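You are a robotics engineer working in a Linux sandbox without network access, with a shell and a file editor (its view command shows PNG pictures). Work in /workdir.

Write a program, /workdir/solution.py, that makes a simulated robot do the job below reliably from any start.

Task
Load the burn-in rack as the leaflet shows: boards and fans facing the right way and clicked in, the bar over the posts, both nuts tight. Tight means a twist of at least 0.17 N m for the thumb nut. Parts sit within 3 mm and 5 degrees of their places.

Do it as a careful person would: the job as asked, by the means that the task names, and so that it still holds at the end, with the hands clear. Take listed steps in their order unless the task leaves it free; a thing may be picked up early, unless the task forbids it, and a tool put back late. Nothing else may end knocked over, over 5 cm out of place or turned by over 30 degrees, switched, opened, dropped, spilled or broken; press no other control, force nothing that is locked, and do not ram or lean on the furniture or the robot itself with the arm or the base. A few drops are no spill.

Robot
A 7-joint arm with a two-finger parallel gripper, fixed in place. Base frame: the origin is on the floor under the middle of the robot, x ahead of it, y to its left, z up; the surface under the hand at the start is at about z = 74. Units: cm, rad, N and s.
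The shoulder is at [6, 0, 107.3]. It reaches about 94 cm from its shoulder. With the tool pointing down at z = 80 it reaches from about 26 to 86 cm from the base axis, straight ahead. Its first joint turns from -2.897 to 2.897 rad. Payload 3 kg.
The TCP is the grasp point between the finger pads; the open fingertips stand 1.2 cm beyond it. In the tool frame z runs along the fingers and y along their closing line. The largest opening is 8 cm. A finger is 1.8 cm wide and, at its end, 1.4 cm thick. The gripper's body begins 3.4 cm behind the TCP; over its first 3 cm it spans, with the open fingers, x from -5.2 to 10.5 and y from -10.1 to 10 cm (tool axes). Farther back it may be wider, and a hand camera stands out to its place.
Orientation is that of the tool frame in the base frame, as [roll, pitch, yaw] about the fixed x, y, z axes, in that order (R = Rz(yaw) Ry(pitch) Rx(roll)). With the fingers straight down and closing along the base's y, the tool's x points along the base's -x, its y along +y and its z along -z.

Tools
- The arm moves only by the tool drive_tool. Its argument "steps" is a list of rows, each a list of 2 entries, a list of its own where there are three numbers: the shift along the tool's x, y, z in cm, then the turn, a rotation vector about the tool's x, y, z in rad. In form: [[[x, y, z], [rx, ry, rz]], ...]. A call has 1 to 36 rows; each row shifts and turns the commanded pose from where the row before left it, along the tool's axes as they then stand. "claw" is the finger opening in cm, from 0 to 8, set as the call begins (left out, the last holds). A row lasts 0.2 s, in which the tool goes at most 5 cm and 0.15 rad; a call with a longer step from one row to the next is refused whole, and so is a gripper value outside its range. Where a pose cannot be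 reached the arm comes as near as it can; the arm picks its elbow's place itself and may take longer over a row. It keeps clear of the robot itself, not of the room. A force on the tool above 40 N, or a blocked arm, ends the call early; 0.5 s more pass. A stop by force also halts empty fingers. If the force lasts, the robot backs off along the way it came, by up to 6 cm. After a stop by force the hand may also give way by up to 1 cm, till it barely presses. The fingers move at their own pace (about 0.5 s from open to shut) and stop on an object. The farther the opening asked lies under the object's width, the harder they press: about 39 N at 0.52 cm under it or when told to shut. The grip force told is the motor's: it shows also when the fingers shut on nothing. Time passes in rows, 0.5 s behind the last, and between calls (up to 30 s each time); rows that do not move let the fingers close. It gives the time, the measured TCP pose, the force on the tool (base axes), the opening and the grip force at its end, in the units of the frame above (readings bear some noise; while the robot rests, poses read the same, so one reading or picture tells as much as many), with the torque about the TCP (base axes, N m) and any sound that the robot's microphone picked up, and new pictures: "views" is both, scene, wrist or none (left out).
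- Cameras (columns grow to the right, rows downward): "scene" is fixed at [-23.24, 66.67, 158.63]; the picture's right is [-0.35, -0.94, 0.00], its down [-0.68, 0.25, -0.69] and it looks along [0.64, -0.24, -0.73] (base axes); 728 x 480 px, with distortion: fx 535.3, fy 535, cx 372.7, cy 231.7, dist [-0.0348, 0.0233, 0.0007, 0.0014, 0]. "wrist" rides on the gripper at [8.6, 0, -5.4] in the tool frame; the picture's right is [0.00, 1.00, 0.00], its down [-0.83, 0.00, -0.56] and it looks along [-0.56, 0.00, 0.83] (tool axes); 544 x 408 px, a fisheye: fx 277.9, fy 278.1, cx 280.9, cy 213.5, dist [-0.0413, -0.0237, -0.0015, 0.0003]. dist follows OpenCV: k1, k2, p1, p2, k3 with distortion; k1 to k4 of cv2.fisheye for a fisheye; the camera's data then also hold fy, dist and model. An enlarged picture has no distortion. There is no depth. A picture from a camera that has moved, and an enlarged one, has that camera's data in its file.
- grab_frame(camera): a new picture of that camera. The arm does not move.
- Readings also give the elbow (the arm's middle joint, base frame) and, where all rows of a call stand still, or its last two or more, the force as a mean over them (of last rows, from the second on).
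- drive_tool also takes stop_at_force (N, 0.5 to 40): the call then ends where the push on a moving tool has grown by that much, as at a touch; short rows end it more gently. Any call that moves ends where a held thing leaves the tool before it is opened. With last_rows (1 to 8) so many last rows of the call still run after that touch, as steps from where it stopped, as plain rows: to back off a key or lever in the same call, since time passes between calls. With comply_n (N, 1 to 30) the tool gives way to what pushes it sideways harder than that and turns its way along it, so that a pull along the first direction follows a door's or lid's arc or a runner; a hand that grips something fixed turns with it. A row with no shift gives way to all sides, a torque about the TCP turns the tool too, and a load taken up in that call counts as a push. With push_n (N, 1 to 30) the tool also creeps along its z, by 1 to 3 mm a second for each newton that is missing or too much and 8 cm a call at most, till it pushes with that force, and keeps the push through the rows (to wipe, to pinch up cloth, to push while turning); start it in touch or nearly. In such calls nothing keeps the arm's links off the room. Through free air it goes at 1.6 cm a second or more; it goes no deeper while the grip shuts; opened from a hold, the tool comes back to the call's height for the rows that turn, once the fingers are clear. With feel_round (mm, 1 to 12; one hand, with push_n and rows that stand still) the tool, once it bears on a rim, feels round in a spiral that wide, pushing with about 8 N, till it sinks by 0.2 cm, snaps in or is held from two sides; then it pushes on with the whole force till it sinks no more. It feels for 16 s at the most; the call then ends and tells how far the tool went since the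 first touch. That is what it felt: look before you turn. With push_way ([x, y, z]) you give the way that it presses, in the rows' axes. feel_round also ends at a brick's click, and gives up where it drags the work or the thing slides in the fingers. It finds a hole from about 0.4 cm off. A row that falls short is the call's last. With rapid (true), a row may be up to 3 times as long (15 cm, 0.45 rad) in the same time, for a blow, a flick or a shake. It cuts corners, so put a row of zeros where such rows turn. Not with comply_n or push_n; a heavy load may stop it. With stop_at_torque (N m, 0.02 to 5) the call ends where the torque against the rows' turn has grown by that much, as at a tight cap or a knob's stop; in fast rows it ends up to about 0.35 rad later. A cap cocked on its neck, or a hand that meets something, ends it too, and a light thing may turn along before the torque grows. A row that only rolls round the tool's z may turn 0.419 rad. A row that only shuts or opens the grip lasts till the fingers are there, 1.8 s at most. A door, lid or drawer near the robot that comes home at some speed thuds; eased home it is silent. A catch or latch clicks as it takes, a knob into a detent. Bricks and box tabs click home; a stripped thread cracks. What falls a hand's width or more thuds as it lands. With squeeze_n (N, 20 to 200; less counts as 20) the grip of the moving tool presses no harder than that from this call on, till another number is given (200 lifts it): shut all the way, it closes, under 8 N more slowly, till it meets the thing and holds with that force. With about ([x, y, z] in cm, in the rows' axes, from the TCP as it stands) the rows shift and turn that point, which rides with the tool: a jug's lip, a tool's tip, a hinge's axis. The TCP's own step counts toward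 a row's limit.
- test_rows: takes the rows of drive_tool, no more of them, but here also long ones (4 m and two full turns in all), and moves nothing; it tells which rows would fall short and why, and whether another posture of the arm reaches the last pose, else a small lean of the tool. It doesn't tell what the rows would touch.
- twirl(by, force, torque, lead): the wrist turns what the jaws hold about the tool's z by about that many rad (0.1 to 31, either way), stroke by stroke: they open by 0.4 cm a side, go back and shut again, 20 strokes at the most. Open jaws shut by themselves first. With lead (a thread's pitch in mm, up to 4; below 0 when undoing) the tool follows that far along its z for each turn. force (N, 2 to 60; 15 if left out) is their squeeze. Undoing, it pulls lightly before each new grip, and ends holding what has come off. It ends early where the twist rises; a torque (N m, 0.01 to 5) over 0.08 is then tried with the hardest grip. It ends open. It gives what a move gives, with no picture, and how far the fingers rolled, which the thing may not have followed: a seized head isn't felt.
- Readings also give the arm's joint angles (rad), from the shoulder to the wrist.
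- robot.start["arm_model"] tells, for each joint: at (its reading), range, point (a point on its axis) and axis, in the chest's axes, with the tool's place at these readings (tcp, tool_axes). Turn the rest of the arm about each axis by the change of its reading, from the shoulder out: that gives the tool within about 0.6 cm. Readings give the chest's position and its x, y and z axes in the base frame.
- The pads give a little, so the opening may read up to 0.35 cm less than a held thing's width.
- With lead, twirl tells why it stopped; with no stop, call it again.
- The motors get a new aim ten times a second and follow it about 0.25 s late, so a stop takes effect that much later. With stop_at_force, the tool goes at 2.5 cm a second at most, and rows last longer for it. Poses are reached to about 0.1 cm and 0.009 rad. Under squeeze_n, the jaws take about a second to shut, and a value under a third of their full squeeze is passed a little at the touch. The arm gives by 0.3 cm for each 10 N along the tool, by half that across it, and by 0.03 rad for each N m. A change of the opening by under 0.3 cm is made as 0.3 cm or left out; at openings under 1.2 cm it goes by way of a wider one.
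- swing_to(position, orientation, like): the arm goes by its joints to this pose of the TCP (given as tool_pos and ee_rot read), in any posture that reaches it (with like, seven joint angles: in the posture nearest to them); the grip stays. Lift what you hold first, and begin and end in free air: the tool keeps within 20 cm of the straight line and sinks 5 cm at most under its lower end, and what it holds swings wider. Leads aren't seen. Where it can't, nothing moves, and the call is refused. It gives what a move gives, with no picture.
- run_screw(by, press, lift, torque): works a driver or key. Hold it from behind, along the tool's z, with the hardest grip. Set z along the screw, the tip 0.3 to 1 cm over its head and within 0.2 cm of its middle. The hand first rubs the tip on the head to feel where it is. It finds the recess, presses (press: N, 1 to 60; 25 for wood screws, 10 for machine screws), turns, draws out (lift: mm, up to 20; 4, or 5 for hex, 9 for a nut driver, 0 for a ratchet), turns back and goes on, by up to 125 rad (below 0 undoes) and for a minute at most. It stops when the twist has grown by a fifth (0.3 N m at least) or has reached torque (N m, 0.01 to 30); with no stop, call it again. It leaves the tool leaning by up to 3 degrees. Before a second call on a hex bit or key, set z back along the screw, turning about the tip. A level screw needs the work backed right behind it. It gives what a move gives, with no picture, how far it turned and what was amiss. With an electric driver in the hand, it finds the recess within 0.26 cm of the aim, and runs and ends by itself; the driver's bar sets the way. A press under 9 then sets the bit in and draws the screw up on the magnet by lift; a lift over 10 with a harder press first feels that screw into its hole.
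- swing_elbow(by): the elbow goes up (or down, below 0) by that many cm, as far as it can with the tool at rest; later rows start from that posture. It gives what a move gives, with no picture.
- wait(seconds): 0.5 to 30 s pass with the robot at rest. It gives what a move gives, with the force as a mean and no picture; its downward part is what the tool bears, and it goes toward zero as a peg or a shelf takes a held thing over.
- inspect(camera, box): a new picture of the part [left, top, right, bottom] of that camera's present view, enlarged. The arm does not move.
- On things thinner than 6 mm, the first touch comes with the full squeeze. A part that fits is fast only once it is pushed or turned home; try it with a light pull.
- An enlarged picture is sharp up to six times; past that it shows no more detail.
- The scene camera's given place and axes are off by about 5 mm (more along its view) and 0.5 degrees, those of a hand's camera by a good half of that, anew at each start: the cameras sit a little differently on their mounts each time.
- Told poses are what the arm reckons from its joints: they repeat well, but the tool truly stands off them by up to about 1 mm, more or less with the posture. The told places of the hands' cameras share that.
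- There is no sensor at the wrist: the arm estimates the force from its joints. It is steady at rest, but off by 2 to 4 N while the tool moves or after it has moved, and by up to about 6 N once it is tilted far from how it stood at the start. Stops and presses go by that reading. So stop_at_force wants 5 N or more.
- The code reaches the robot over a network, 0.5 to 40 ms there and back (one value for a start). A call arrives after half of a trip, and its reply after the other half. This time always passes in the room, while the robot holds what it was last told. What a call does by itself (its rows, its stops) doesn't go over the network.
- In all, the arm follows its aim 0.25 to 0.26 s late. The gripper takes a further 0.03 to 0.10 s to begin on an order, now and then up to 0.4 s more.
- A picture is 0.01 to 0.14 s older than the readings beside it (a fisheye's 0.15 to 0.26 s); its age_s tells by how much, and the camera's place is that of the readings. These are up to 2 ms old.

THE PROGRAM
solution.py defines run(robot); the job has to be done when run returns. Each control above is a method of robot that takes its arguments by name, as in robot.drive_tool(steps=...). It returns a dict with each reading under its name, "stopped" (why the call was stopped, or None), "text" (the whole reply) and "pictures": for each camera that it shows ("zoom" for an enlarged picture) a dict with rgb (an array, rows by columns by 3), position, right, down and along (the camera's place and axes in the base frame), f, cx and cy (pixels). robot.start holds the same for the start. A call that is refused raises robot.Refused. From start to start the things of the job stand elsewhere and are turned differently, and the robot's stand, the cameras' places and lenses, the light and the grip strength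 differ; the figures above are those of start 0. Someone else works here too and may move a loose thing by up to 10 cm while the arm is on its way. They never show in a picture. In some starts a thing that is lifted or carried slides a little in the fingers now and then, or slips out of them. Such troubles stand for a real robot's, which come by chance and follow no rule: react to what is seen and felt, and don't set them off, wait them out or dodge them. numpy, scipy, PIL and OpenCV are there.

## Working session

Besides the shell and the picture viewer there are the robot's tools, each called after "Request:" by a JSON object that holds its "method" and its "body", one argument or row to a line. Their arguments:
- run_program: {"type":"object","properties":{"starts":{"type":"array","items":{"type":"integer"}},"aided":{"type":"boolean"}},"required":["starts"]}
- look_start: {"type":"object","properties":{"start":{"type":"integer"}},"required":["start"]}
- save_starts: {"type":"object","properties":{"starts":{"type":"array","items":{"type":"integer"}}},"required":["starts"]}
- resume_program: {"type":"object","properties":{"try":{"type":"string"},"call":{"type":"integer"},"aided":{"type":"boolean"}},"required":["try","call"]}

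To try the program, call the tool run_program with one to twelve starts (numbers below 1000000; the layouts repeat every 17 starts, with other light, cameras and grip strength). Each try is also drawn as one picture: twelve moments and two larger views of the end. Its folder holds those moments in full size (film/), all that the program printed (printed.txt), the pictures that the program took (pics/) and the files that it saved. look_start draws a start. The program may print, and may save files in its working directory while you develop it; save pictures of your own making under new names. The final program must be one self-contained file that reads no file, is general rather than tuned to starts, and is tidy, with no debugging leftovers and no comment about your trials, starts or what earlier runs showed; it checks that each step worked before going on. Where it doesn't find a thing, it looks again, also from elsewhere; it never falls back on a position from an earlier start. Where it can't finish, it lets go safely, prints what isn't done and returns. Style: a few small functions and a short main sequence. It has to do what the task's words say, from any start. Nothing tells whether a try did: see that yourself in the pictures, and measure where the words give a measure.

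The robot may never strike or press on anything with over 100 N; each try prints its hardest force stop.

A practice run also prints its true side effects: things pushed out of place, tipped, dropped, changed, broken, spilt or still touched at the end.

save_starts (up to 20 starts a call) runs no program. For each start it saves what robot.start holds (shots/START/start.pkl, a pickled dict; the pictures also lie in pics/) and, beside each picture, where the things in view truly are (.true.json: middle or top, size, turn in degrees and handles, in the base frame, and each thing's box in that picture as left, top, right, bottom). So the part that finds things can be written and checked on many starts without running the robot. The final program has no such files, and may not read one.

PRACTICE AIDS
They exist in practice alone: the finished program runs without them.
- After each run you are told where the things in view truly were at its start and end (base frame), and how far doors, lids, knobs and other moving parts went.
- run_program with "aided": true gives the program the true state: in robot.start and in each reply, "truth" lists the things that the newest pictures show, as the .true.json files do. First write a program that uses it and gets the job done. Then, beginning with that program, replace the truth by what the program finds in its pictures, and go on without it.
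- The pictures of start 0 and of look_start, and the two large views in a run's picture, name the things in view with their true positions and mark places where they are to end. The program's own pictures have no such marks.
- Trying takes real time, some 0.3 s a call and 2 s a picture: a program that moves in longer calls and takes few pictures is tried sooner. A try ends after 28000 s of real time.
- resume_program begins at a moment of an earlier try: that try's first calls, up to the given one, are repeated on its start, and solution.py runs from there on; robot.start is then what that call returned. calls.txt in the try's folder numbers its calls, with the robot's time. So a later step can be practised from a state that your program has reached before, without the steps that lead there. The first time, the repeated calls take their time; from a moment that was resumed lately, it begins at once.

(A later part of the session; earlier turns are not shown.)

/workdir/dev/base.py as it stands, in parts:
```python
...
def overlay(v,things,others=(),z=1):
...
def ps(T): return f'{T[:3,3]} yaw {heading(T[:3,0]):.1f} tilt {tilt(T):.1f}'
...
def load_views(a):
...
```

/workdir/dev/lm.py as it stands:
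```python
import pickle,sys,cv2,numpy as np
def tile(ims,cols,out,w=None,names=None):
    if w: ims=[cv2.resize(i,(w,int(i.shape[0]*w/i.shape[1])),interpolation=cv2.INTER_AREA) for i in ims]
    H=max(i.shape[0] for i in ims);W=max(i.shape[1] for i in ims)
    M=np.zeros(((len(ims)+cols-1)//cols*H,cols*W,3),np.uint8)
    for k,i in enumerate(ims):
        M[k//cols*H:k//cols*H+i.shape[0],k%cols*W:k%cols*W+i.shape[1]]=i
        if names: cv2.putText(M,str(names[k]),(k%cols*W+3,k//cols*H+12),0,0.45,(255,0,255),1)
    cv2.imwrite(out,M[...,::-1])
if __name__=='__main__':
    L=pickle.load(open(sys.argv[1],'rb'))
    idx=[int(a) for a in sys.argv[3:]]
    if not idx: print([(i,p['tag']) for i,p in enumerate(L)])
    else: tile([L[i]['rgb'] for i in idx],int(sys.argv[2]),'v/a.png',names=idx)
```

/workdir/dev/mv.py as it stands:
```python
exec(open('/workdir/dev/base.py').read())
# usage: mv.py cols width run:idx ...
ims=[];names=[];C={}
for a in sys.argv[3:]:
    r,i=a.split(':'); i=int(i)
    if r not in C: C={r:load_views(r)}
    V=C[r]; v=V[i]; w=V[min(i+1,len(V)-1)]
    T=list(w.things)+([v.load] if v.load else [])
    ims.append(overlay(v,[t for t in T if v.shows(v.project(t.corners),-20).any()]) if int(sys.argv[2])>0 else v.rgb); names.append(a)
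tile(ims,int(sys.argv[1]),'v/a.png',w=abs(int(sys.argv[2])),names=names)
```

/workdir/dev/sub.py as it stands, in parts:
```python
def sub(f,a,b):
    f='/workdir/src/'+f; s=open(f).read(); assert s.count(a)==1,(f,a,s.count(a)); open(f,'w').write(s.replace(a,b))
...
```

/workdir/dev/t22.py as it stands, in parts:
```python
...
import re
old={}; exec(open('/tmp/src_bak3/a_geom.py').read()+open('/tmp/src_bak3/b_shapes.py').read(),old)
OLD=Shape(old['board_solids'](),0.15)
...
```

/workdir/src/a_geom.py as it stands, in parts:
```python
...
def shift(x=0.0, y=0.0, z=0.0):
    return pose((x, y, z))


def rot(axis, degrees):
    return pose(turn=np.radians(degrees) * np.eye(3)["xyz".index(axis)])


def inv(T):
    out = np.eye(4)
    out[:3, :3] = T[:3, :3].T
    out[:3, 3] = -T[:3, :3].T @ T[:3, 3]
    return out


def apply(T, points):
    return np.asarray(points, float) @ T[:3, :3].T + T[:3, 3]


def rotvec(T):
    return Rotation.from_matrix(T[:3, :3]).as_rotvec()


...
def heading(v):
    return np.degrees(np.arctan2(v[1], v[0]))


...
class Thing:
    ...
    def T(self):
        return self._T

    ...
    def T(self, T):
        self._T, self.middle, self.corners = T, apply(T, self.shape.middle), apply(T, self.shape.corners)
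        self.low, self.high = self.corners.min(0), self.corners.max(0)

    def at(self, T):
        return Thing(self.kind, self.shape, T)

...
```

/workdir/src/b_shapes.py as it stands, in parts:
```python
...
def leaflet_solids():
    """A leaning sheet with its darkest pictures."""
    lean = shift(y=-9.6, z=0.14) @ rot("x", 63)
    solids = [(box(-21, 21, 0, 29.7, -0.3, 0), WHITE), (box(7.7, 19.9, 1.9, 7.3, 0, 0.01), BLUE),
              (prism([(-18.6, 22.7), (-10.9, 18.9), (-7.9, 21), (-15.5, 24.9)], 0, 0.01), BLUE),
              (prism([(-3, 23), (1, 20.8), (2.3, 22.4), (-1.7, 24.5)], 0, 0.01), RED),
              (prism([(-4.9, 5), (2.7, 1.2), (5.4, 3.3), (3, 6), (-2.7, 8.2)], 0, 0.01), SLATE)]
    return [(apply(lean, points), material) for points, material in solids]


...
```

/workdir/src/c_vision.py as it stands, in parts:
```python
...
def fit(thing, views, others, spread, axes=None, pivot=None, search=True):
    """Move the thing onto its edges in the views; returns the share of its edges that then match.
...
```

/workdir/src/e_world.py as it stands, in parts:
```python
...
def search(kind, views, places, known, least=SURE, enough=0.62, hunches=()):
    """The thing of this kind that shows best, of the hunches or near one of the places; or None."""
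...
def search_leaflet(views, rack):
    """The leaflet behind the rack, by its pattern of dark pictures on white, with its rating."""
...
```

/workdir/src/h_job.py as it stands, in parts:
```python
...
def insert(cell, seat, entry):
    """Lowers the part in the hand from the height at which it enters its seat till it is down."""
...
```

```bash
cd /workdir && sed -n 200,400p src/h_job.py && cat src/d_arm.py
```

```text
            cell.arm.push(force)
            trace("pressed", force, cell.arm.T, cell.arm.force)  #D
    if not cell.arm.clicks:
        raise Trouble(f"the {cell.load.kind} does not click in")


def roll(arm, angle):
    """Rolls the tool about its z in short calls; returns the twist that each ends with."""
    twists = []
    for _ in range(8):
        arm.follow(line(arm.T, arm.T @ rot("z", angle / 8), 0.7), 0)
        twists.append(arm.twist)
    return twists


def tighten(cell):
    """Runs the nut down its post, and wrings it with the hardest grip till that shows it to be tight."""
    arm, rolled = cell.arm, 0.0
    start = apply(arm.T, cell.load.T[:3, 3] * (1, 0, 1))

    def centre():
        height = max(cell.rack.T[2, 3] + NUT_SEAT, start[2] - 0.1 - 0.1 * rolled / (2 * np.pi))
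        arm.settle(shift(*start[:2], height + GRIPS["nut"][0].point[2]) @ rot("z", heading(arm.T[:3, 0]) + 180) @ DOWN, 0.05)

    for _ in range(10):
        reply = arm.note(arm.robot.twirl(by=9, lead=1, torque=0.3))
        rolled += reply["fingers rolled"]
        centre()
        if reply["stopped"] or rolled > 50:
            idle = np.median(roll(arm, -55 - np.degrees(arm.joints[6])))
            centre()
            arm.grip(0)
            twist = np.percentile(roll(arm, 100), 75) - idle if holding(cell) else 0
            trace("twist", twist, rolled, arm.opening)  #D
            if twist > 0.19:
                return
            rolled += np.radians(100)
    raise Trouble("the nut does not come tight")


def in_place(cell, part, seat, views):
    """Whether the views show the part within 3 mm and 5 degrees of its seat, facing the right way."""
    rack = cell.rack.at(cell.rack.T)
    fit(rack, views, cell.besides(cell.rack), [0.1, 0.1, 0.05, 0.1, 0.1, 0.2], pivot=part.middle)
    due = part.at(rack.T @ seat)
    shares = {thing: fit(thing, views, cell.besides(part), [0.15, 0.15, 0.2, 1, 1, 1])
              for thing in look_alikes(due.at(due.T))}
    seen = max(shares, key=shares.get)
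    trace("sits", part.kind, list(shares.values()), seen.middle - due.middle, np.degrees(rotvec(inv(due.T) @ seen.T)))  #D
    return shares[seen] > 0.5 and norm(seen.middle - due.middle) < 0.3 and norm(rotvec(inv(due.T) @ seen.T)) < np.radians(5)


def sits(cell, part, seat):
    size = part.shape.radius
    return (in_place(cell, part, seat, [cell.arm.look(part.middle, size + 5)])
            or in_place(cell, part, seat, cell.watch(part, 15 + size, size + 5, 3)))


# ------------------------------------------------------------------ the job

# A part enters its seat at the height "entry"; "run" is how far it is then screwed down.
Step = namedtuple("Step", "kind seat entry fasten run", defaults=[0])
NUT_SEAT = 9.06
JOB = ([Step("guide", shift(0, y, PLATE) @ rot("z", 180 * (y > 0)), 0.7, press) for y in (3.25, -3.25)]
       + [Step("board", shift(x, 0, SLOT_FLOOR), 3.4, click_in) for x in SLOTS]
       + [Step("fan", shift(x, y, PLATE), 0.7, click_in) for x, y in FAN_POCKETS]
       + [Step("sleeve", shift(x, y, PLATE), POST_TOP - PLATE, press) for x, y in POSTS]
       + [Step("bar", shift(0, POSTS[0][1], 8.26), 2.0, press)]
       + [Step("nut", shift(x, y, NUT_SEAT), 0.5, tighten, 0.72) for x, y in POSTS])


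def has_entered(step, part, place):
    """Whether the part already stands straight in its seat, though it may not be home."""
    off = inv(place) @ part.T
    return norm(off[:2, 3]) < 0.25 and off[2, 3] < step.run + 0.45 and norm(rotvec(off)[:2 + (step.kind not in ROUND)]) < 0.07


def move_on(cell, step):
    """Takes a part to the step's seat, or to a place from which it can get there; says whether it is seated."""
    seat = cell.rack.T @ step.seat
    part = fetch(cell, step.kind, seat)
    cell.tries[part] += 1
    grasp, place, final = plan(cell, part, seat, step.run + step.entry + 2, 0 if step.run else 25)
    if grasp is None:
        drag(cell, part)
        return False
    trace("plan", step.kind, grasp.name, grasp.skew, final, place, "lean", tilt(part.T @ grasp.T @ DOWN), place is not None and tilt(place @ grasp.T @ DOWN))  #D
    cell.tries[grasp.name] += 1
    take(cell, part, grasp)
    if final and has_entered(step, part, place):
        lower(cell, 0.4)
    else:
        lift(cell)
        cell.arm.clicks = 0
        if place is None:
            raise Trouble(f"the {step.kind} cannot be turned upright")
        if final or (step.kind == "board" and tilt(place) < 5):
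            insert(cell, raised(inv(cell.rack.T) @ place, step.run), step.entry)
        else:
            set_down(cell, place)
    if final:
        step.fasten(cell)
    part = let_go(cell)
    part.T = place
    if final and sits(cell, part, inv(cell.rack.T) @ place):
        cell.fixed.append(part)
        cell.seats[part] = inv(cell.rack.T) @ place
    return part in cell.fixed


def put_away(cell):
    """Lowers the part in the hand onto a free spot of the bench, as it hangs, and lets go."""
    arm, load = cell.arm, cell.load
    for rise in (1, 2, 3, 3):
        if cell.clearance(arm.T, arm.opening, cell.things, load=load) < 0.5:
            arm.follow(line(arm.T, raised(arm.T, rise), 0.3), stop_at_force=25)
    held = load.at(arm.T @ load.T)
    for spot, yaw in product(free_spots(cell, held, 3, 8), (0, 45, -45, 90, -90, 180)):
        there = stood(held.at(pose(spot) @ rot("z", yaw) @ pose(-held.middle) @ held.T), [])
        way = holding(cell) and cell.route(raised(there.T, 3) @ inv(load.T))
        if way and arm.follow(way):
            break
    if holding(cell):
        lower(cell, 20, 6)
        let_go(cell)


def free_hand(cell):
    """Puts away what the hand holds and draws it out from among the things; returns a part that it lost, as it left."""
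    arm = cell.arm
    if holding(cell):
        put_away(cell)
    lost, cell.load = cell.load and cell.load.at(arm.T @ cell.load.T), None
    for _ in range(4):
        if cell.clearance(arm.T, arm.opening, cell.things) < 1 or (lost and arm.T[2, 3] < BENCH_Z + 14):
            arm.follow(line(arm.T, arm.T @ shift(z=-3), 0.6), stop_at_force=20)
    return lost


def recover(cell, step):
    """Frees the hand, and looks for what fell out of it: where it fell, in its seat, and elsewhere."""
    lost = free_hand(cell)
    if lost:
        heights = np.arange(step.run + 0.15, step.run + step.entry, 0.7)
        cell.hunches = [stood(lost, cell.things)] + [lost.at(raised(cell.rack.T @ step.seat, h)) for h in heights]
        cell.arm.grip(8)
        cell.survey(lost.middle)


def install(cell, step):
    troubles, cell.tries, cell.hunches, cell.ghosts, cell.sure = [], Counter(), [], [], SURE
    for _ in range(16):
        try:
            recover(cell, step)
            if move_on(cell, step):
                return
        except (Trouble, cell.arm.robot.Refused) as trouble:
            trace("TROUBLE", trouble)  #D
            troubles.append(str(trouble))
    raise Trouble("; ".join(dict.fromkeys(troubles)) or f"the {step.kind} does not come to sit in its place")


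def inspect_work(cell):
    """Draws the hand back from the rack, and names the parts that are out of place."""
    cell.arm.grip(8)
    views = cell.watch(cell.rack, 32, 17, 3)
    return [part.kind for part, seat in cell.seats.items()
            if not in_place(cell, part, seat, views) and not sits(cell, part, seat)]


def run(robot):
    robot = _Spy(robot)  #D
    cell, to_do = Cell(robot), list(JOB)
    _STATE["cell"] = cell  #D
    try:
        cell.find_fixtures()
        cell.survey()
        cell.calibrate(cell.watch(cell.rack, 26, 17, 3))
        while to_do:
            checkpoint(cell, to_do[0])  #D
            install(cell, to_do[0])
            to_do.pop(0)
        amiss = inspect_work(cell)
        print(f"Not done, out of place: {', '.join(amiss)}." if amiss else "The rack is loaded.")
    except (Trouble, robot.Refused) as trouble:
        print(f"Not done: {', '.join(step.kind for step in to_do) or 'the last check'} ({trouble}).")
        with suppress(Trouble, robot.Refused):
            free_hand(cell)
    except Exception:  #D
        import traceback; trace(traceback.format_exc()); print("CRASH")  #D


# ------------------------------------------------------------------ the arm and its cameras

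BENCH_Z = 74.0
DOWN = rot("y", 180)
STILL = [[[0, 0, 0], [0, 0, 0]]]
SHARPEST = 40  # Pixels to the cm, beyond which the shapes are not exact enough.


class Trouble(Exception):
    """A step did not work."""


def line(A, B, stride):
    """Poses from A straight to B, at most a stride apart."""
    step = inv(A) @ B
    count = int(max(norm(step[:3, 3]) / stride, norm(rotvec(step)) / min(0.1, 0.1 * stride))) + 1
    return [A @ pose(step[:3, 3] * k, rotvec(step) * k) for k in np.arange(1, count + 1) / count]


def along(poses, stride):
    return [T for A, B in zip(poses, poses[1:]) for T in line(A, B, stride)]


def camera_pose(picture):
    T = pose(picture["position"])
    T[:3, :3] = Rotation.from_matrix(np.c_[picture["right"], picture["down"], picture["along"]]).as_matrix()
    return T


def balanced(rgb, gain):
    return np.uint8((rgb * gain).clip(1, 255))


def white_balance(rgb):
    """The gain that gives the bench, the commonest light grey in a picture, its usual colour."""
    colours = rgb.reshape(-1, 3)[::7]
    tones = tone(colours)
    grey = (abs(tones[:, :2]) < 0.25).all(1) & (tones[:, 2] > np.percentile(tones[:, 2], 90) - 0.6)
    return COLOURS[BENCH] / np.median(colours[grey], 0)


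class Arm:
    def __init__(self, robot):
        self.robot, self.model = robot, {key: np.array(value) for key, value in robot.start["arm_model"].items()}
        self.chest = np.array(robot.start["chest position"])
        self.shoulder = self.chest + self.model["point"][0]
        self.clicks = 0
        self.note(robot.start)
        self.lens = robot.start["pictures"]["wrist"]
        self.mount, self.mount_error, self.gain = inv(self.T) @ camera_pose(self.lens), np.eye(4), None

    def note(self, reply):
        self.T = pose(reply["tool_pos"], Rotation.from_euler("xyz", reply["ee_rot"]).as_rotvec())
        self.opening, self.force, self.twist = reply["opening"], np.array(reply["force"]), reply["moment"][2]
        self.stopped, self.joints = reply["stopped"], reply["joint angles"]
        self.clicks += "snap" in str(reply.get("heard"))
        if abs(self.joints[2]) > 0.7: trace("joints", self.joints, self.T[:3, 3])  #D
        return reply

    def polar(self, T):
        """A pose as bearing, radius and height about the shoulder, the tool's lean (two numbers) and its spin."""
        offset = T[:3, 3] - self.shoulder
        local = rot("z", -heading(offset)) @ T @ DOWN
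        axis = np.cross((0, 0, 1), local[:3, 2])
        lean = axis / max(norm(axis), 1e-9) * np.radians(tilt(local))
        spin = (heading((pose(turn=-lean) @ local)[:3, 0]) + 135) % 360 - 135
        return np.array([heading(offset), norm(offset[:2]), offset[2], *lean[:2], spin])

    def from_polar(self, values):
        bearing, radius, height, lean_x, lean_y, spin = values
        return (pose(self.shoulder) @ rot("z", bearing) @ pose((radius, 0, height), (lean_x, lean_y, 0))
                @ rot("z", spin) @ DOWN)

    def arc(self, A, B, stride, least=1):
        """Poses from A round the robot to B, the way that the last joint can go."""
        a, b = self.polar(A), self.polar(B)
        travel = norm(np.r_[np.radians(b[0] - a[0]) * max(a[1], b[1]), (b - a)[1:3]])
        turn = np.radians(abs(b[0] - a[0] + b[5] - a[5])) + norm((b - a)[3:5])
        count = int(1.5 * max(travel / stride, turn / 0.1)) + least
        return [self.from_polar(a + (b - a) * k * k * (3 - 2 * k)) for k in np.arange(1, count + 1) / count]

    def kinematics(self, joints):
        """For rows of joint angles: the tool's axes and place, and each joint's axis and place."""
        model, R, p = self.model, np.eye(3), np.zeros((len(joints), 3))
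        axes, points = np.zeros((2, len(joints), 7, 3))
        for i in range(7):
            axes[:, i], points[:, i] = R @ model["axis"][i], R @ model["point"][i] + p
            turn = Rotation.from_rotvec(axes[:, i] * (joints[:, i, None] - model["at"][i])).as_matrix()
            R, p = turn @ R, np.einsum("nij,nj->ni", turn, p - points[:, i]) + points[:, i]
        return R @ model["tool_axes"].T, R @ model["tcp"] + p + self.chest, axes, points + self.chest

    def reaches(self, poses, reserve=0.15):
        """Which poses the arm reaches, elbow up and this far off its limits, and where its wrist then is."""
        poses, low, high = np.array(poses), *(self.model["range"].T + [[0.03], [-0.03]])
        low[[2, 3, 4, 5]], high[[2, 4]] = (-0.65, 0.57, -1.75, -0.5), (0.65, 1.75)
        low, high = low + reserve, high - reserve
        joints = np.array([(np.radians(v[0]), 0.3, 0, 1.7, 0, 1.1, -np.radians(v[5])) for v in map(self.polar, poses)])
        for _ in range(25):
            R, p, axes, points = self.kinematics(joints)
            error = np.c_[(poses[:, :3, 3] - p) / 30, Rotation.from_matrix(poses[:, :3, :3] @ R.swapaxes(1, 2)).as_rotvec()]
            J = np.concatenate([np.cross(axes, p[:, None] - points) / 30, axes], 2) * np.array([1, 1, 0.3, 1, 1, 1, 1])[:, None]
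            step = (J @ np.linalg.solve(J.swapaxes(1, 2) @ J + 0.002 * np.eye(6), error[..., None]))[..., 0]
            joints = (joints + step.clip(-0.4, 0.4) * (1, 1, 0.3, 1, 1, 1, 1)).clip(low, high)
        return norm(error) < 0.004, points[:, 5]

    def follow(self, poses, rest=2, **options):
        """Drives through the poses, one a row; says whether it went all the way."""
        poses = along([self.T] + poses, 4.5)
        steps = [inv(A) @ B for A, B in zip([self.T] + poses, poses)]
        rows = [[step[:3, 3].tolist(), rotvec(step).tolist()] for step in steps] + STILL * rest
        for i in range(0, len(rows), 36):
            self.note(self.robot.drive_tool(steps=rows[i:i + 36], **options))
            if "left the tool" in str(self.stopped):
                raise Trouble("a part has slipped out of the fingers")
            if self.stopped:
                return False
        return True

    def go(self, poses):
        """Drives through the poses in free air, then brings the elbow back to the top."""
        if not self.follow(poses, 3):
            raise Trouble(self.stopped)
        if 0.3 < abs(self.joints[2]) < 1.5:
            self.note(self.robot.swing_elbow(by=20))

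    def unwind(self):
        """Swings into the usual posture at the present pose."""
        bearing, *_, spin = np.radians(self.polar(self.T))
        self.note(self.robot.swing_to(position=self.T[:3, 3].tolist(), like=[bearing, -0.2, 0, 2.2, 0, 1, -spin],
                                      orientation=Rotation.from_matrix(self.T[:3, :3]).as_euler("xyz").tolist()))

    def come_to_rest(self):
        for _ in range(8):
            before = self.T
            self.follow([], 1)
            if norm((self.T - before)[:3, 3]) < 0.025:
                break

    def settle(self, T, within=0.025):
        for _ in range(5):
            error = inv(self.T) @ T
            if norm(error[:3, 3]) + 8 * norm(rotvec(error)) < 2 * within:
                break
            self.follow(line(self.T, T, 0.5))

    def grip(self, opening, **options):
        self.follow([], 4, claw=float(opening), **options)

    def push(self, force, **options):
        """Presses straight down with this force."""
        self.follow([], 8, push_n=force, push_way=(-self.T[2, :3]).tolist(), **options)

    def look(self, point, radius):
        """An enlarged picture, by the hand's camera, of what lies within the radius of the point."""
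        self.come_to_rest()
        local = apply(inv(self.T @ self.mount), point)
        off_axis = np.arctan2(norm(local[:2]), local[2])
        middle = (self.lens["cx"], self.lens["cy"]) + self.lens["f"] * off_axis * local[:2] / (norm(local[:2]) + 1e-9)
        size = np.array(self.lens["rgb"].shape[1::-1]) - 1
        half = np.clip(self.lens["f"] * np.arctan(1.41 * radius / norm(local)) / 1.43, 35, 200)
        middle = middle.clip(half, size - half)
        picture = self.robot.inspect(camera="wrist", box=[*(middle - half), *(middle + half)])["pictures"]["zoom"]
        if self.gain is None:
            self.gain = white_balance(picture["rgb"])
        hand = Thing("hand", blind_shape(round(self.opening, 1)), self.T)
        view = View(balanced(picture["rgb"], self.gain), picture["f"], (picture["cx"], picture["cy"]),
                    camera_pose(picture) @ self.mount_error, [hand])
        scale = min(1.0, SHARPEST * norm(local) / view.f)
        view = view.scaled(np.zeros(2), scale, np.int32(scale * view.size)) if scale < 0.9 else view
        keep_view(view, self)  #D
        return view

    def look_from_outside(self):
        picture = self.robot.grab_frame(camera="scene")["pictures"]["scene"]
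        f, centre = picture["f"], (picture["cx"], picture["cy"])
        lens = np.array([[f, 0, centre[0]], [0, picture.get("fy", f), centre[1]], [0, 0, 1]])
        plain = np.array([[f, 0, centre[0]], [0, f, centre[1]], [0, 0, 1]])
        rgb = cv2.undistort(picture["rgb"], lens, np.array(picture.get("dist", np.zeros(5))), None, plain)
        return View(balanced(rgb, white_balance(rgb)), f, centre, camera_pose(picture))
```

```bash
cd /workdir && cat dev/hook.py dev/base.py dev/off.py dev/t24.py dev/t26.py dev/sub.py dev/g.sh build.sh final.sh res.sh /tmp/t.py
```

```text
import pickle, time as _time
_T0 = _time.time(); _VIEWS = []; _STATE = {}
np.set_printoptions(precision=2, suppress=True, linewidth=200)
def _fmt(a):
    if isinstance(a, np.ndarray) and a.shape == (4, 4): return f"<{a[:3,3]} r{np.degrees(rotvec(a))}>"
    if isinstance(a, Thing): return f"{a.kind}<{a.middle} yaw {heading(a.T[:3,0]):.1f} tilt {tilt(a.T):.1f}>"
    if isinstance(a, (float, np.floating)): return f"{a:.2f}"
    if isinstance(a, list): return "[" + " ".join(map(_fmt, a)) + "]"
    return str(a)
def trace(*a):
    with open("log.txt", "a") as f: print(f"{_time.time()-_T0:.0f}s c{_STATE.get('n',0)} v{len(_VIEWS)}", *map(_fmt, a), file=f)
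def keep_view(view, arm):
    cell = _STATE.get("cell")
    d = dict(jpg=cv2.imencode(".jpg", view.rgb, [1, 96])[1], f=view.f, centre=view.centre, T=view.T, tool=arm.T, opening=arm.opening,
             things=[(t.kind, t.T) for t in cell.things] if cell else [], load=(cell.load.kind, cell.load.T) if cell and cell.load else None)
    _VIEWS.append(0); view.n = len(_VIEWS) - 1
    with open("views.pkl", "ab") as f: pickle.dump(d, f)
class _Spy:
    def __init__(s, r): s.r = r; s.start = r.start; s.Refused = r.Refused
    def __getattr__(s, n):
        def call(**k):
            _STATE["n"] = _STATE.get("n", 0) + 1
            o = getattr(s.r, n)(**k); s.last = o; _STATE["t"] = _time.time()
            if "truth" in o: _STATE["truth"] = o["truth"]
            extra = [l for l in o["text"].split("\n") if l.split(":")[0] not in ("time_s","tool_pos","ee_rot","force","moment","opening","gripper_force","joint angles","elbow","chest position","chest axes","mean force","joints allow a turn about the tool's z of")]
            if n not in ("inspect", "grab_frame") and (extra or o["stopped"]): trace("  *", n, {a: b for a, b in k.items() if a != "steps"}, o.get("time_s"), o.get("tool_pos"), o.get("force"), o.get("opening"), " | ".join(extra)[:700])
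            return o
        return call
def checkpoint(cell, step):
    i = [s is step for s in JOB].index(True); trace("=====", step.kind, i)
    st = {k: v for k, v in cell.arm.robot.start.items()}
    pickle.dump(dict(things=[(t.kind, t.T, t in cell.fixed) for t in cell.things], err=cell.arm.mount_error, gain=cell.arm.gain,
                     foot=cell.footprint, n=_STATE["n"], start=st), open(f"cp{i}.pkl", "wb"))
def restore(robot, run, i):
    d = pickle.load(open(f"/workdir/runs/{run}/cp{i}.pkl", "rb")); spy = _Spy(robot); now = robot.start
    spy.start = d.get("start") or pickle.load(open(f"/workdir/shots/{run.split('start')[1]}/start.pkl", "rb"))
    cell = _STATE["cell"] = Cell(spy); cell.arm.note(robot.drive_tool(steps=STILL)); _STATE["n"] = d["n"] + 1
    cell.things = [Thing(k, SHAPES[k], T) for k, T, _ in d["things"]]; cell.rack, cell.leaflet = cell.things[:2]
    cell.fixed = [t for t, (_, _, f) in zip(cell.things, d["things"]) if f]
    cell.arm.mount_error, cell.arm.gain, cell.footprint, cell.headroom = d["err"], d["gain"], d["foot"], 0.0
    if isinstance(cell.footprint, list): cell.footprint = ConvexHull(np.vstack([Thing(k, SHAPES[k], T).corners[:, :2] for k, T, _ in pickle.load(open(f"/workdir/runs/{run}/cp0.pkl", "rb"))["things"] if SHAPES[k].radius > 8])).equations
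    return cell
def watchdog():
    if _time.time() - _STATE.get("t", _time.time()) > 1500 or _time.time() - _T0 > 7500: raise RuntimeError("watchdog")
import pickle,sys,time,json,glob
sys.path.insert(0,'/workdir/dev')
for f in sorted(glob.glob('/workdir/src/[a-y]_*.py')): exec(compile(open(f).read(),f,'exec'))
from lm import tile
np.set_printoptions(precision=2,suppress=True,linewidth=170)
def trace(*a): print(*a)
def watchdog(): pass
def told(p):
    T=np.eye(4); T[:3,:3]=Rotation.from_matrix(np.c_[p['right'],p['down'],p['along']]).as_matrix(); T[:3,3]=p['position']; return T
def mkview(p,H=np.eye(4)):
    rgb=p['rgb']
    if p.get('model')=='radial':
        K=np.array([[p['f'],0,p['cx']],[0,p['fy'],p['cy']],[0,0,1]]); rgb=cv2.undistort(rgb,K,p['dist'])
    return View(rgb,p['f'],(p['cx'],p['cy']),told(p)@H)
def overlay(v,things,others=(),z=1):
    im=cv2.resize(v.rgb,None,fx=z,fy=z,interpolation=cv2.INTER_CUBIC)
    for t in things:
        o=Outline(v,t,[x for x in list(things)+list(others) if x is not t],0.2,most=1500)
        if not len(o.index): continue
        off,cl=o.peaks(1.5)
        for p,a,c in zip(o.pixels,off,cl):
            cv2.circle(im,tuple(np.rint((p+.5)*z-.5).astype(int).tolist()),0 if o.scale*z<12 else 1,(0,255,0) if abs(a)<1.3 and c>.3 else (255,0,255),-1)
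    return im
def ps(T): return f'{T[:3,3]} yaw {heading(T[:3,0]):.1f} tilt {tilt(T):.1f}'
KINDS={'card guide':'guide','spacer sleeve':'sleeve','hold-down bar':'bar','burn-in board':'board','cooling fan':'fan','thumb nut':'nut','fittings holder':'holder'}
def true_things(truth):
    out=[]
    for t in (truth['things'] if isinstance(truth,dict) else truth):
        k=KINDS.get(t['name'])
        if k:
            th=Thing(k,SHAPES[k],pose(t['centre'])@rot('z',t['yaw']+(180 if k=='guide' else 0))@pose(-SHAPES[k].middle)); th.tilt=t['tilt']
            if k=='board': th.T=pose(t['centre'])@rot('z',t['yaw'])@rot('y',4)@pose(-SHAPES[k].middle)
            if k=='holder': th.T[2,3]=74
            out.append(th)
    return out
def survey_views(s):
    L,truth,mount=pickle.load(open(glob.glob(f'/workdir/runs/01[12]_start{s}/log.pkl')[0],'rb'))
    g=white_balance(L[0]['rgb']); V=[]
    for p in L:
        v=mkview(p); v.own=white_balance(v.rgb)/g; v.rgb=balanced(v.rgb,g); v.blind=[Thing('hand',blind_shape(8.0),p['T'])]; v.tag=p['tag']; V.append(v)
    TT=true_things(truth)
    if not any(t.kind=='holder' for t in TT): TT+=[t for t in true_things(L[-2]['truth']) if t.kind=='holder']
    return V,TT
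def scene_view(s):
    d=pickle.load(open(f'/workdir/shots/{s}/start.pkl','rb')); v=mkview(d['pictures']['scene']); v.rgb=balanced(v.rgb,white_balance(v.rgb)); return v
def rundir(a): return sorted(glob.glob(f'/workdir/runs/*_start{a}'))[-1] if str(a).isdigit() else '/workdir/runs/'+a
def load_views(a):
    V=[]
    with open(rundir(a)+'/views.pkl','rb') as f:
        while True:
            try: d=pickle.load(f)
            except EOFError: break
            v=View(cv2.imdecode(d['jpg'],1),d['f'],d['centre'],d['T'],[Thing('hand',blind_shape(round(d['opening'],1)),d['tool'])])
            v.tool=d['tool']; v.things=[Thing(k,SHAPES[k],T) for k,T in d['things']]; v.load=d['load'] and Thing(d['load'][0],SHAPES[d['load'][0]],d['tool']@d['load'][1]); V.append(v)
    return V
def truth0(s):
    out={}
    for c in ('scene','wrist'):
        for t in true_things(json.load(open(f'/workdir/shots/{s%17}/pics/000_{c}.true.json'))): out[(t.kind,*t.middle.round(1))]=t
    return list(out.values())
exec(open('/workdir/dev/base.py').read())
class Fake:
    def __init__(s,start): s.start=start
def foot(run):
    d=pickle.load(open(f'/workdir/runs/{run}/cp0.pkl','rb')) if glob.glob(f'/workdir/runs/{run}/cp0.pkl') else None
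    return ConvexHull(np.vstack([Thing(k,SHAPES[k],T).corners[:,:2] for k,T,_ in d['things'] if SHAPES[k].radius>8])).equations
def offline(run,cp,view=None):
    d=pickle.load(open(f'/workdir/runs/{run}/cp{cp}.pkl','rb')); cell=Cell(Fake(d['start']))
    cell.things=[Thing(k,SHAPES[k],T) for k,T,_ in d['things']]; cell.fixed=[t for t,(_,_,f) in zip(cell.things,d['things']) if f]
    cell.arm.mount_error,cell.arm.gain,cell.footprint,cell.headroom=d['err'],d['gain'],foot(run),0.0
    V=load_views(run)
    if view is not None:
        v=V[view]; n=[t.middle for t in cell.fixed]; cell.things=list(v.things); cell.fixed=[t for t in cell.things if min(norm(t.middle-m) for m in n)<1e-3]
        cell.arm.T=v.tool; cell.arm.opening=round(v.blind[0].shape.solids[2][0][:,1].min()*2,1); cell.load=v.load and v.load.at(inv(v.tool)@v.load.T)
    cell.rack,cell.leaflet=cell.things[:2]
    return cell,V
exec(open('/workdir/dev/base.py').read())
# t24 run kind v1,v2,..  : search among these views for the one unexplained thing
def case(run,kind,idx):
    V=load_views(run); views=[V[i] for i in idx]; known=views[0].things; mid=views[0].on_level(views[0].size/2,75)
    c=[t for t in known if t.kind==kind and norm((t.middle-mid)[:2])<3.5]
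    known=[t for t in known if t not in c[-1:]]
    t0=time.time(); P=patches(kind,views,mid,15,known); t=search(kind,views,P,known)
    print(run,idx,t and ps(t.T),f'{time.time()-t0:.0f}s')
    return overlay(views[0],[t] if t else [],known)
if __name__=='__main__':
    ims=[case(*a.split(':')[:2],[int(x) for x in a.split(':')[2].split(',')]) for a in sys.argv[1:]]
    tile(ims,4,'v/a.png',w=400)
exec(open('/workdir/dev/t25.py').read().split("if __name__")[0])
ims=[];names=[]
for a in sys.argv[1:]:
    run,cp,vi=a.split(':'); cell,V=offline(run,int(cp),int(vi)+1); v=V[int(vi)]; step=JOB[int(cp)]; cell.load=None
    part=min((t for t in cell.besides(*cell.fixed) if t.kind==step.kind),key=lambda t:norm(v.project(t.middle)-v.size/2))
    t0=time.time(); here=holds(cell,part,cell.besides(part),skews=(0,-20,20,-40,40) if 60<tilt(part.T)<120 else (0,)); t1=time.time()
    try:
        T,move=plan_drag(cell,part); p2=part.at(move@part.T); after=holds(cell,p2,cell.besides(part),skews=(0,-20,20,-40,40) if 60<tilt(part.T)<120 else (0,))
        msg=f'drag {move[:2,3]} lean {tilt(T@DOWN):.0f} at {apply(inv(part.T),T[:3,3])} then {len(after)}'; P=[np.linspace(T[:3,3],(move@T)[:3,3],12)]
    except Trouble as t: msg=str(t); P=[]
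    print(a,'holds',list(here)[:3],f'{t1-t0:.0f}s',msg,f'{time.time()-t1:.0f}s'); ims.append(draw(cell,P,a)); names.append(a)
tile(ims,4,'v/a.png',w=400,names=names)
def sub(f,a,b):
    f='/workdir/src/'+f; s=open(f).read(); assert s.count(a)==1,(f,a,s.count(a)); open(f,'w').write(s.replace(a,b))
def cut(f,a,b,new):
    f='/workdir/src/'+f; s=open(f).read(); i=s.index(a); j=s.index(b,i+1) if b else len(s); open(f,'w').write(s[:i]+new+s[j:])
#!/bin/bash
# g.sh run from lines width : log without the call lines
awk -v p="$2" '$0~p{f=1} f' runs/$1/log.txt | grep -vE '  \* |joints| aim | hover | load | search |lowered|pressed' | cut -d' ' -f2- | tr -s ' ' | sed -E 's/(size_up [^>]*>) \[([^]]*)\].*/\1/' | cut -c1-${4:-130} | head -$3
#!/bin/bash
# usage: build.sh [extra files]
cd /workdir; cat src/[a-y]_*.py "$@" > solution.py; python -m pyflakes solution.py 2>/dev/null; python -m py_compile solution.py; wc -l solution.py
#!/bin/bash
cd /workdir; cat src/[a-y]_*.py | grep -v '#D$' > solution.py; python -m pyflakes solution.py; python -m py_compile solution.py; wc -l solution.py; grep -nE "trace\(\"|_STATE|keep_view|watchdog|checkpoint" solution.py
#!/bin/bash
# res.sh run first [last]: builds a solution that goes on from a checkpoint; prints the call to resume at
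cat > /workdir/dev/_res.py <<EOT
def run(robot):
    cell = restore(robot, "$1", $2)
    try:
        for step in JOB[$2:${3:-15}]:
            checkpoint(cell, step); install(cell, step)
    except Exception:
        import traceback; trace(traceback.format_exc()); print("failed")
EOT
cd /workdir; ./build.sh dev/hook.py dev/_res.py; python -c "import pickle; print('call', pickle.load(open('runs/$1/cp$2.pkl','rb'))['n'])"
exec(open('/workdir/dev/base.py').read())
import re
for run in ('033_start78','033_start81','033_start73','033_start68','033_start70','033_start76','033_start80','033_start84'):
    V=load_views(run); n=int(re.search(r' v(\d+) ===== guide 0',open(f'runs/{run}/log.txt').read())[1]); T=V[n].things
    L=T[1].at(T[1].T); others=[t for t in T if t is not T[1]]; views=V[8:14]; t0=time.time()
    s0=fit(L.at(L.T),views,others,[.01]*6,search=False); s=fit(L,views,others,[.6,.6,.05,1.5,.05,1.5],pivot=apply(L.T,(0,-9.6,0)),axes=L.T); d=inv(T[1].T)@L.T
    late=V[n::5]; s1=fit(T[1].at(T[1].T),late,others,[.01]*6,search=False); s2=fit(L.at(L.T),late,others,[.01]*6,search=False)
    M=L.at(L.T); s3=fit(M,late,others,[.3,.3,.3,1,.3,.5],pivot=apply(L.T,(0,-9.6,0)),axes=L.T); e=inv(L.T)@M.T
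    print(run,f'{s0:.2f}->{s:.2f}',apply(d,(0,-9.6,0))+(0,9.6,0),np.degrees(rotvec(d)),f'late {s1:.2f}->{s2:.2f}->{s3:.2f}',apply(e,(0,-9.6,0))+(0,9.6,0),np.degrees(rotvec(e)),'lean',np.degrees(rotvec(inv(rot('z',heading(M.T[:3,0])))@M.T))[0].round(1),apply(M.T,(0,-9.6,0))[2].round(2))
```

```bash
cd /workdir && for a in 76:1165 84:847; do r=${a%:*}; c=${a#*:}; n=$(grep -n " c$c " runs/033_start$r/log.txt | head -1 | cut -d: -f1); sed -n "$((n-5)),$((n+5))p" runs/033_start$r/log.txt | grep -v joints | cut -d' ' -f2- | tr -s ' ' | cut -c1-260; echo; done
```

```text
c1141 v214 surveyed [sleeve<[ 52.55 -20.22 77.43] yaw -0.2 tilt 1.2>] missing []
c1153 v218 search sleeve [0.63@53,-20/0 0.01@56,-27/89]
c1153 v218 size_up sleeve<[ 52.52 -20.11 77.43] yaw -0.6 tilt 0.0> [0.61 0.61 0.61 0.61 0.66] [-0.03 0.12 0.01]
c1153 v218 plan sleeve (0, -1, 0) 0 True <[64.32 2.57 75.35] r[-0.03 0. 29.96]> lean 0.03 0.03
c1157 v219 hover 0.96 <[0. 0. 0.] r[ 0.03 -0.16 -0. ]>
c1165 v219 * drive_tool {'claw': 0.0} 2624.20 [52.49 -20.17 80.33] [0.80 1.20 -1.60] 2.27 stops so far: 1, the hardest at 40 N | stopped in row 1: the force on the tool passed its limit at 40 N (the readings are from after the stop); the commanded pose is now 
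c1165 v219 opening 2.27 <[ 0.05 -0.05 -0.05] r[-0.29 -0.35 0.06]>
c1166 v219 * drive_tool {'claw': 2.3} 2625.70 [52.48 -20.18 80.32] [0.80 1.20 -1.80] 2.27 stops so far: 1, the hardest at 40 N
c1167 v219 * drive_tool {} 2628.70 [52.48 -20.04 85.24] [0.60 1.40 -1.20] 2.27 stops so far: 1, the hardest at 40 N
c1167 v219 TROUBLE the fingers did not get round the sleeve
c1168 v219 * drive_tool {} 2631.20 [53.36 -19.65 86.71] [0.50 0.70 -1.40] 2.27 stops so far: 1, the hardest at 40 N

c824 v154 size_up fan<[72.4 30. 78.22] yaw -53.2 tilt 0.0> [0.64 0.43 0.63 0.62 0.43 0.62 0.69] [0. 0.11 0.16]
c824 v154 plan fan (0, 1, 0) 0 True <[51.69 52.95 75.36] r[ 0.05 -0.05 -45.31]> lean 0.05 0.06
c827 v154 * swing_elbow {'by': 20} 1749.40 [72.36 30.03 85.90] [-0.50 -0.20 0.40] 6.96 out of reach, approached as far as the arm can: row 1
c829 v155 hover 0.75 <[ 0.04 0.01 -0.01] r[ 0.01 -0.28 0.21]>
c844 v156 load [0.75] <[-0.09 -0.1 0.03] r[-0.64 0.56 0.81]>
c847 v156 * drive_tool {'claw': 0.0} 1778.00 [68.96 34.68 82.77] [0.00 1.10 1.20] 0.00 stops so far: 1, the hardest at 40 N | stopped in row 2: the force on the tool passed its limit at 40 N (the readings are from after the stop); the commanded pose is now the
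c847 v156 INJECT fan at [29.27 6.17 6.01]
c847 v156 TROUBLE injected
c848 v156 * drive_tool {'stop_at_force': 20} 1780.10 [68.93 34.73 85.81] [-0.20 1.00 1.30] 0.00 stops so far: 1, the hardest at 40 N
c849 v156 * drive_tool {'stop_at_force': 20} 1782.20 [68.96 34.69 88.82] [-0.50 2.00 -0.40] 0.00 stops so far: 1, the hardest at 40 N
c850 v156 * drive_tool {'claw': 8.0} 1784.00 [68.96 34.69 88.81] [-0.40 2.00 -0.50] 8.00 stops so far: 1, the hardest at 40 N
```

```bash
cd /workdir && grep " c1165 " runs/033_start76/log.txt | head -1 | cut -c150-900; sed -n '1160,1168p' runs/033_start76/calls.txt | cut -c1-250; dev/g.sh 033_start76 " c1168 " 12 160; python dev/mv.py 3 +500 033_start76:217 033_start76:218 033_start76:220 2>&1 | tail -1
```

```text
ow 1: the force on the tool passed its limit at 40 N (the readings are from after the stop); the commanded pose is now the measured one
1160 2615.7 s drive_tool
1161 2616.8 s drive_tool
1162 2618.0 s drive_tool
1163 2622.3 s drive_tool
1164 2623.5 s drive_tool
1165 2624.2 s drive_tool
1166 2625.7 s drive_tool
1167 2628.7 s drive_tool
1168 2631.2 s drive_tool
c1179 v223 size_up sleeve<[ 52.43 -20. 77.45] yaw -0.7 tilt 0.0>
c1179 v223 plan sleeve (0, 1, 0) 0 True <[64.32 2.57 75.35] r[-0.03 0. 29.96]> lean 0.01 0.03
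c1201 v225 INJECT sleeve at [-13.47 -0.56 13.67]
c1201 v225 TROUBLE injected
c1211 v228 surveyed [sleeve<[60.34 7.95 74.61] yaw 62.3 tilt 90.1>] missing []
c1225 v232 size_up sleeve<[60.37 7.98 74.72] yaw 62.3 tilt 90.0>
c1225 v232 plan sleeve (1, 1, 45) 0 False <[52. 6.55 74.7 ] r[-69.28 -69.28 -69.28]> lean 0.00 0.00
c1271 v239 size_up sleeve<[52.01 10.12 74.77] yaw 17.6 tilt 90.3>
c1271 v239 plan sleeve (1, -1, 7) 0 False <[52. 10. 74.] r[ -0. 0. -90.]> lean 52.33 38.00
c1308 v246 size_up sleeve<[52.02 9.97 77.43] yaw -88.3 tilt 0.0>
c1308 v246 plan sleeve (0, 1, 0) 0 True <[64.32 2.57 75.35] r[ -0.02 -0.03 -90.04]> lean 0.03 0.03
c1353 v254 sits sleeve [1.00] [-0.07 0.03 0.03] [ 0.1 0.18 -0.02]
```

View /workdir/v/a.png

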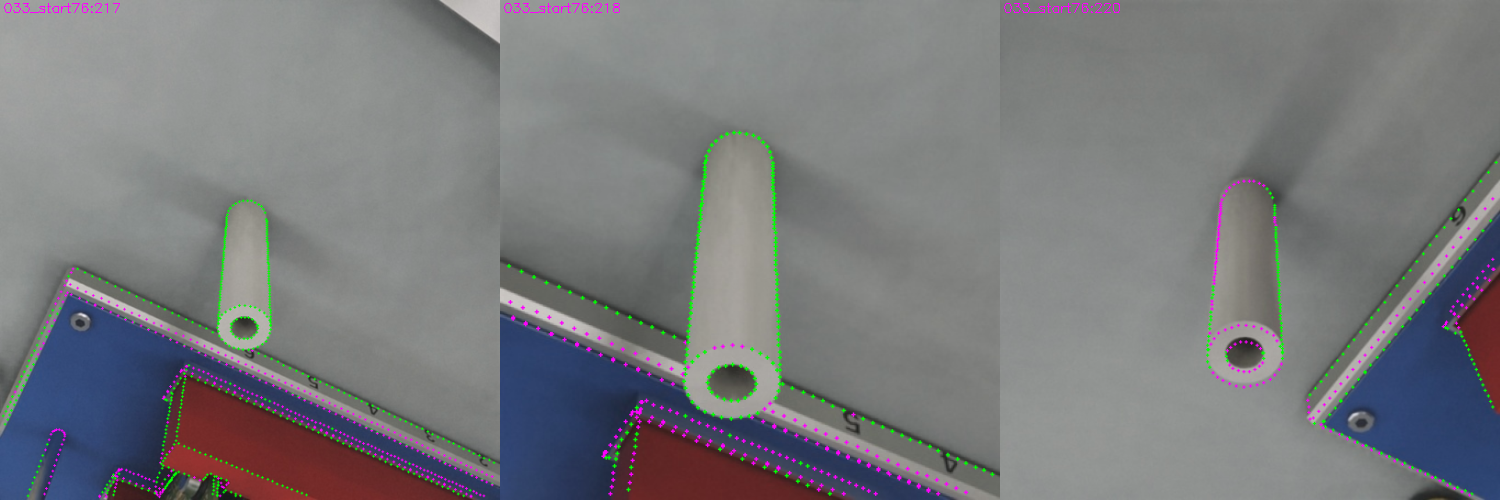

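```bash
cd /workdir && python - <<'E'
import sys; sys.path.insert(0,'dev')
from sub import *
sub('b_shapes.py','lean = shift(y=-9.6, z=0.14) @ rot("x", 63)','lean = shift(y=-9.6, z=0.5) @ rot("x", 60.5)')
E
cat > /tmp/t.py <<'E'
exec(open('/workdir/dev/base.py').read())
import re
for run in sys.argv[1:]:
    V=load_views(run); n=int(re.search(r' v(\d+) ===== guide 0',open(f'runs/{run}/log.txt').read())[1]); T=V[n].things
    err=pickle.load(open(f'runs/{run}/cp0.pkl','rb'))['err']
    others=[t for t in T if t is not T[1]]; wide=V[0:8:2]
    s0,L=search_leaflet(wide,T[0]); L0=L.at(L.T); F=(0,-9.6,0.5)
    s=fit(L,V[8:14],others,[.6,.6,.1,1,.1,1.5],pivot=apply(L.T,F),axes=L.T); d=inv(L0.T)@L.T
    late=V[n::5]; s1=fit(L0.at(L0.T),late,others,[.01]*6,search=False); s2=fit(L.at(L.T),late,others,[.01]*6,search=False)
    M=L.at(L.T); s3=fit(M,late,others,[.3,.3,.3,1,.3,.5],pivot=apply(L.T,F),axes=L.T); e=inv(L.T)@M.T
    print(run[4:],f'{s0:.2f}->{s:.2f}',apply(d,F)-F,np.degrees(rotvec(d)),f'late {s1:.2f}->{s2:.2f}->{s3:.2f}',apply(e,F)-F,np.degrees(rotvec(e)),'lean',np.degrees(rotvec(inv(rot('z',heading(M.T[:3,0])))@M.T))[0].round(1),apply(M.T,F)[2].round(2))
E
(python /tmp/t.py 033_start78 033_start81 033_start73 033_start68 > /tmp/o1 &  python /tmp/t.py 033_start70 033_start76 033_start80 033_start84 > /tmp/o2; wait); cat /tmp/o1 /tmp/o2
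```

```text
start78 0.76->0.63 [ 0.02 -0.19 -0.02] [-0.4  -0.03 -0.43] late 0.31->0.35->0.48 [-0.15  0.08 -0.23] [ 0.29 -0.26  0.32] lean -0.5 74.54
start81 0.79->0.62 [-0.2  -0.01  0.25] [ 0.3  -0.03  0.27] late 0.24->0.26->0.58 [-0.06 -0.32  0.5 ] [-0.62 -0.11 -0.33] lean -0.5 74.6
start73 0.76->0.65 [-0.14 -0.19 -0.11] [-0.09  0.02 -0.13] late 0.26->0.18->0.48 [-0.04  0.16 -0.31] [0.33 0.44 0.18] lean 0.1 74.5
start68 0.83->0.67 [-0.07  0.13 -0.17] [-0.39  0.02 -0.07] late 0.26->0.62->0.66 [-0.02  0.02 -0.11] [ 0.36 -0.07 -0.03] lean -0.4 74.55
start70 0.56->0.60 [-0.25 -0.24  0.24] [ 1.91 -0.   -0.73] late 0.25->0.37->0.47 [ 0.08 -0.15  0.33] [-0.36 -0.2   0.43] lean 1.5 74.61
start76 0.13->0.11 [ 0.6  -0.83 -0.01] [ 0.03 -0.01 -2.02] late 0.05->0.07->0.08 [-0.24 -0.55  0.25] [ 0.93 -0.04 -0.22] lean 0.9 74.67
start80 0.68->0.74 [-0.13 -0.11 -0.05] [-0.03 -0.    0.15] late 0.53->0.59->0.62 [ 0.09  0.13 -0.05] [-0.31 -0.02  0.08] lean -0.5 74.55
start84 0.78->0.64 [-0.13  0.    0.03] [ 0.36 -0.02 -0.43] late 0.66->0.54->0.68 [-0.12 -0.13  0.04] [-0.18 -0.3   0.04] lean -0.1 74.35
```

```bash
cd /workdir && grep -h " leaflet " runs/03[13]_start*/log.txt | grep -v TROUBLE | grep -E "v8 leaflet" | cut -d' ' -f4- | tr -s ' ' | cut -c1-90; cat > /tmp/t2.py <<'E'
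exec(open('/workdir/dev/base.py').read())
run='033_start76'; V=load_views(run); T=V[20].things; wide=V[0:8:2]
s0,L=search_leaflet(wide,T[0]); print(s0, ps(inv(T[0].T)@L.T), ps(inv(T[0].T)@T[1].T))
tile([overlay(v,[L],[T[0]]) for v in wide],4,'v/a.png',w=400)
E
python /tmp/t2.py
```

```text
leaflet 0.69 <[10.96 25.83 0.05] r[ -0.54 -0.23 -11.24]>
leaflet 0.75 <[-11.74 30.98 0.08] r[ -0.45 0.19 -10.71]>
leaflet 0.57 <[-5.93 28.74 -0.22] r[ -0.48 -0.32 -21.32]>
leaflet 0.80 <[-12.69 26.8 -0.19] r[-0.59 -0.07 15.89]>
leaflet 0.67 <[10.05 33.07 0.36] r[-0.61 0.3 3.44]>
leaflet 0.75 <[ 4.96 30.51 0.53] r[-0.65 0.13 3.57]>
leaflet 0.54 <[-12.08 22.66 0.1 ] r[-0.27 -0.28 0.17]>
leaflet 0.65 <[-5.88 30.86 -0.19] r[-0.42 -0.05 2.97]>
leaflet 0.60 <[10.26 30.7 -0.23] r[-0.17 0.32 -4.56]>
leaflet 0.51 <[13.22 31.98 -0.36] r[-0.55 0.32 -4.24]>
leaflet 0.67 <[-12.63 28.52 -0.01] r[ -0.2 0.17 -14.5 ]>
leaflet 0.64 <[ 4.9 33. 0.02] r[-0.35 -0.29 -4.98]>
leaflet 0.72 <[10.78 25.72 0.16] r[ -0.48 0.03 -11.22]>
leaflet 0.60 <[-12.58 27.18 0.1 ] r[-0.37 0.03 16.13]>
leaflet 0.70 <[ 9.76 32.92 0.6 ] r[-0.6 0.05 3.57]>
leaflet 0.71 <[ 7.72 29.78 0.21] r[-0.35 -0.33 -2.85]>
leaflet 0.60 <[-12.33 22.6 -0.12] r[-0.49 -0. 0.15]>
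leaflet 0.69 <[ 1.15 24.92 0.16] r[-0.56 0.06 3.75]>
leaflet 0.64 <[-6.23 30.43 0.23] r[-0.06 -0.03 3.09]>
leaflet 0.69 <[10.36 30.59 -0.53] r[-0.45 0.12 -5.19]>
leaflet 0.71 <[-12.99 28.44 0.15] r[ -0.27 0.33 -14.12]>
leaflet 0.72 <[ 4.96 33.25 0.04] r[-0.29 0.39 -4.02]>
0.1335061568373299 [-4.99 18.74 -0.08] yaw -27.1 tilt 0.1 [ 4.99 30.95  0.03] yaw 3.2 tilt 0.5
```

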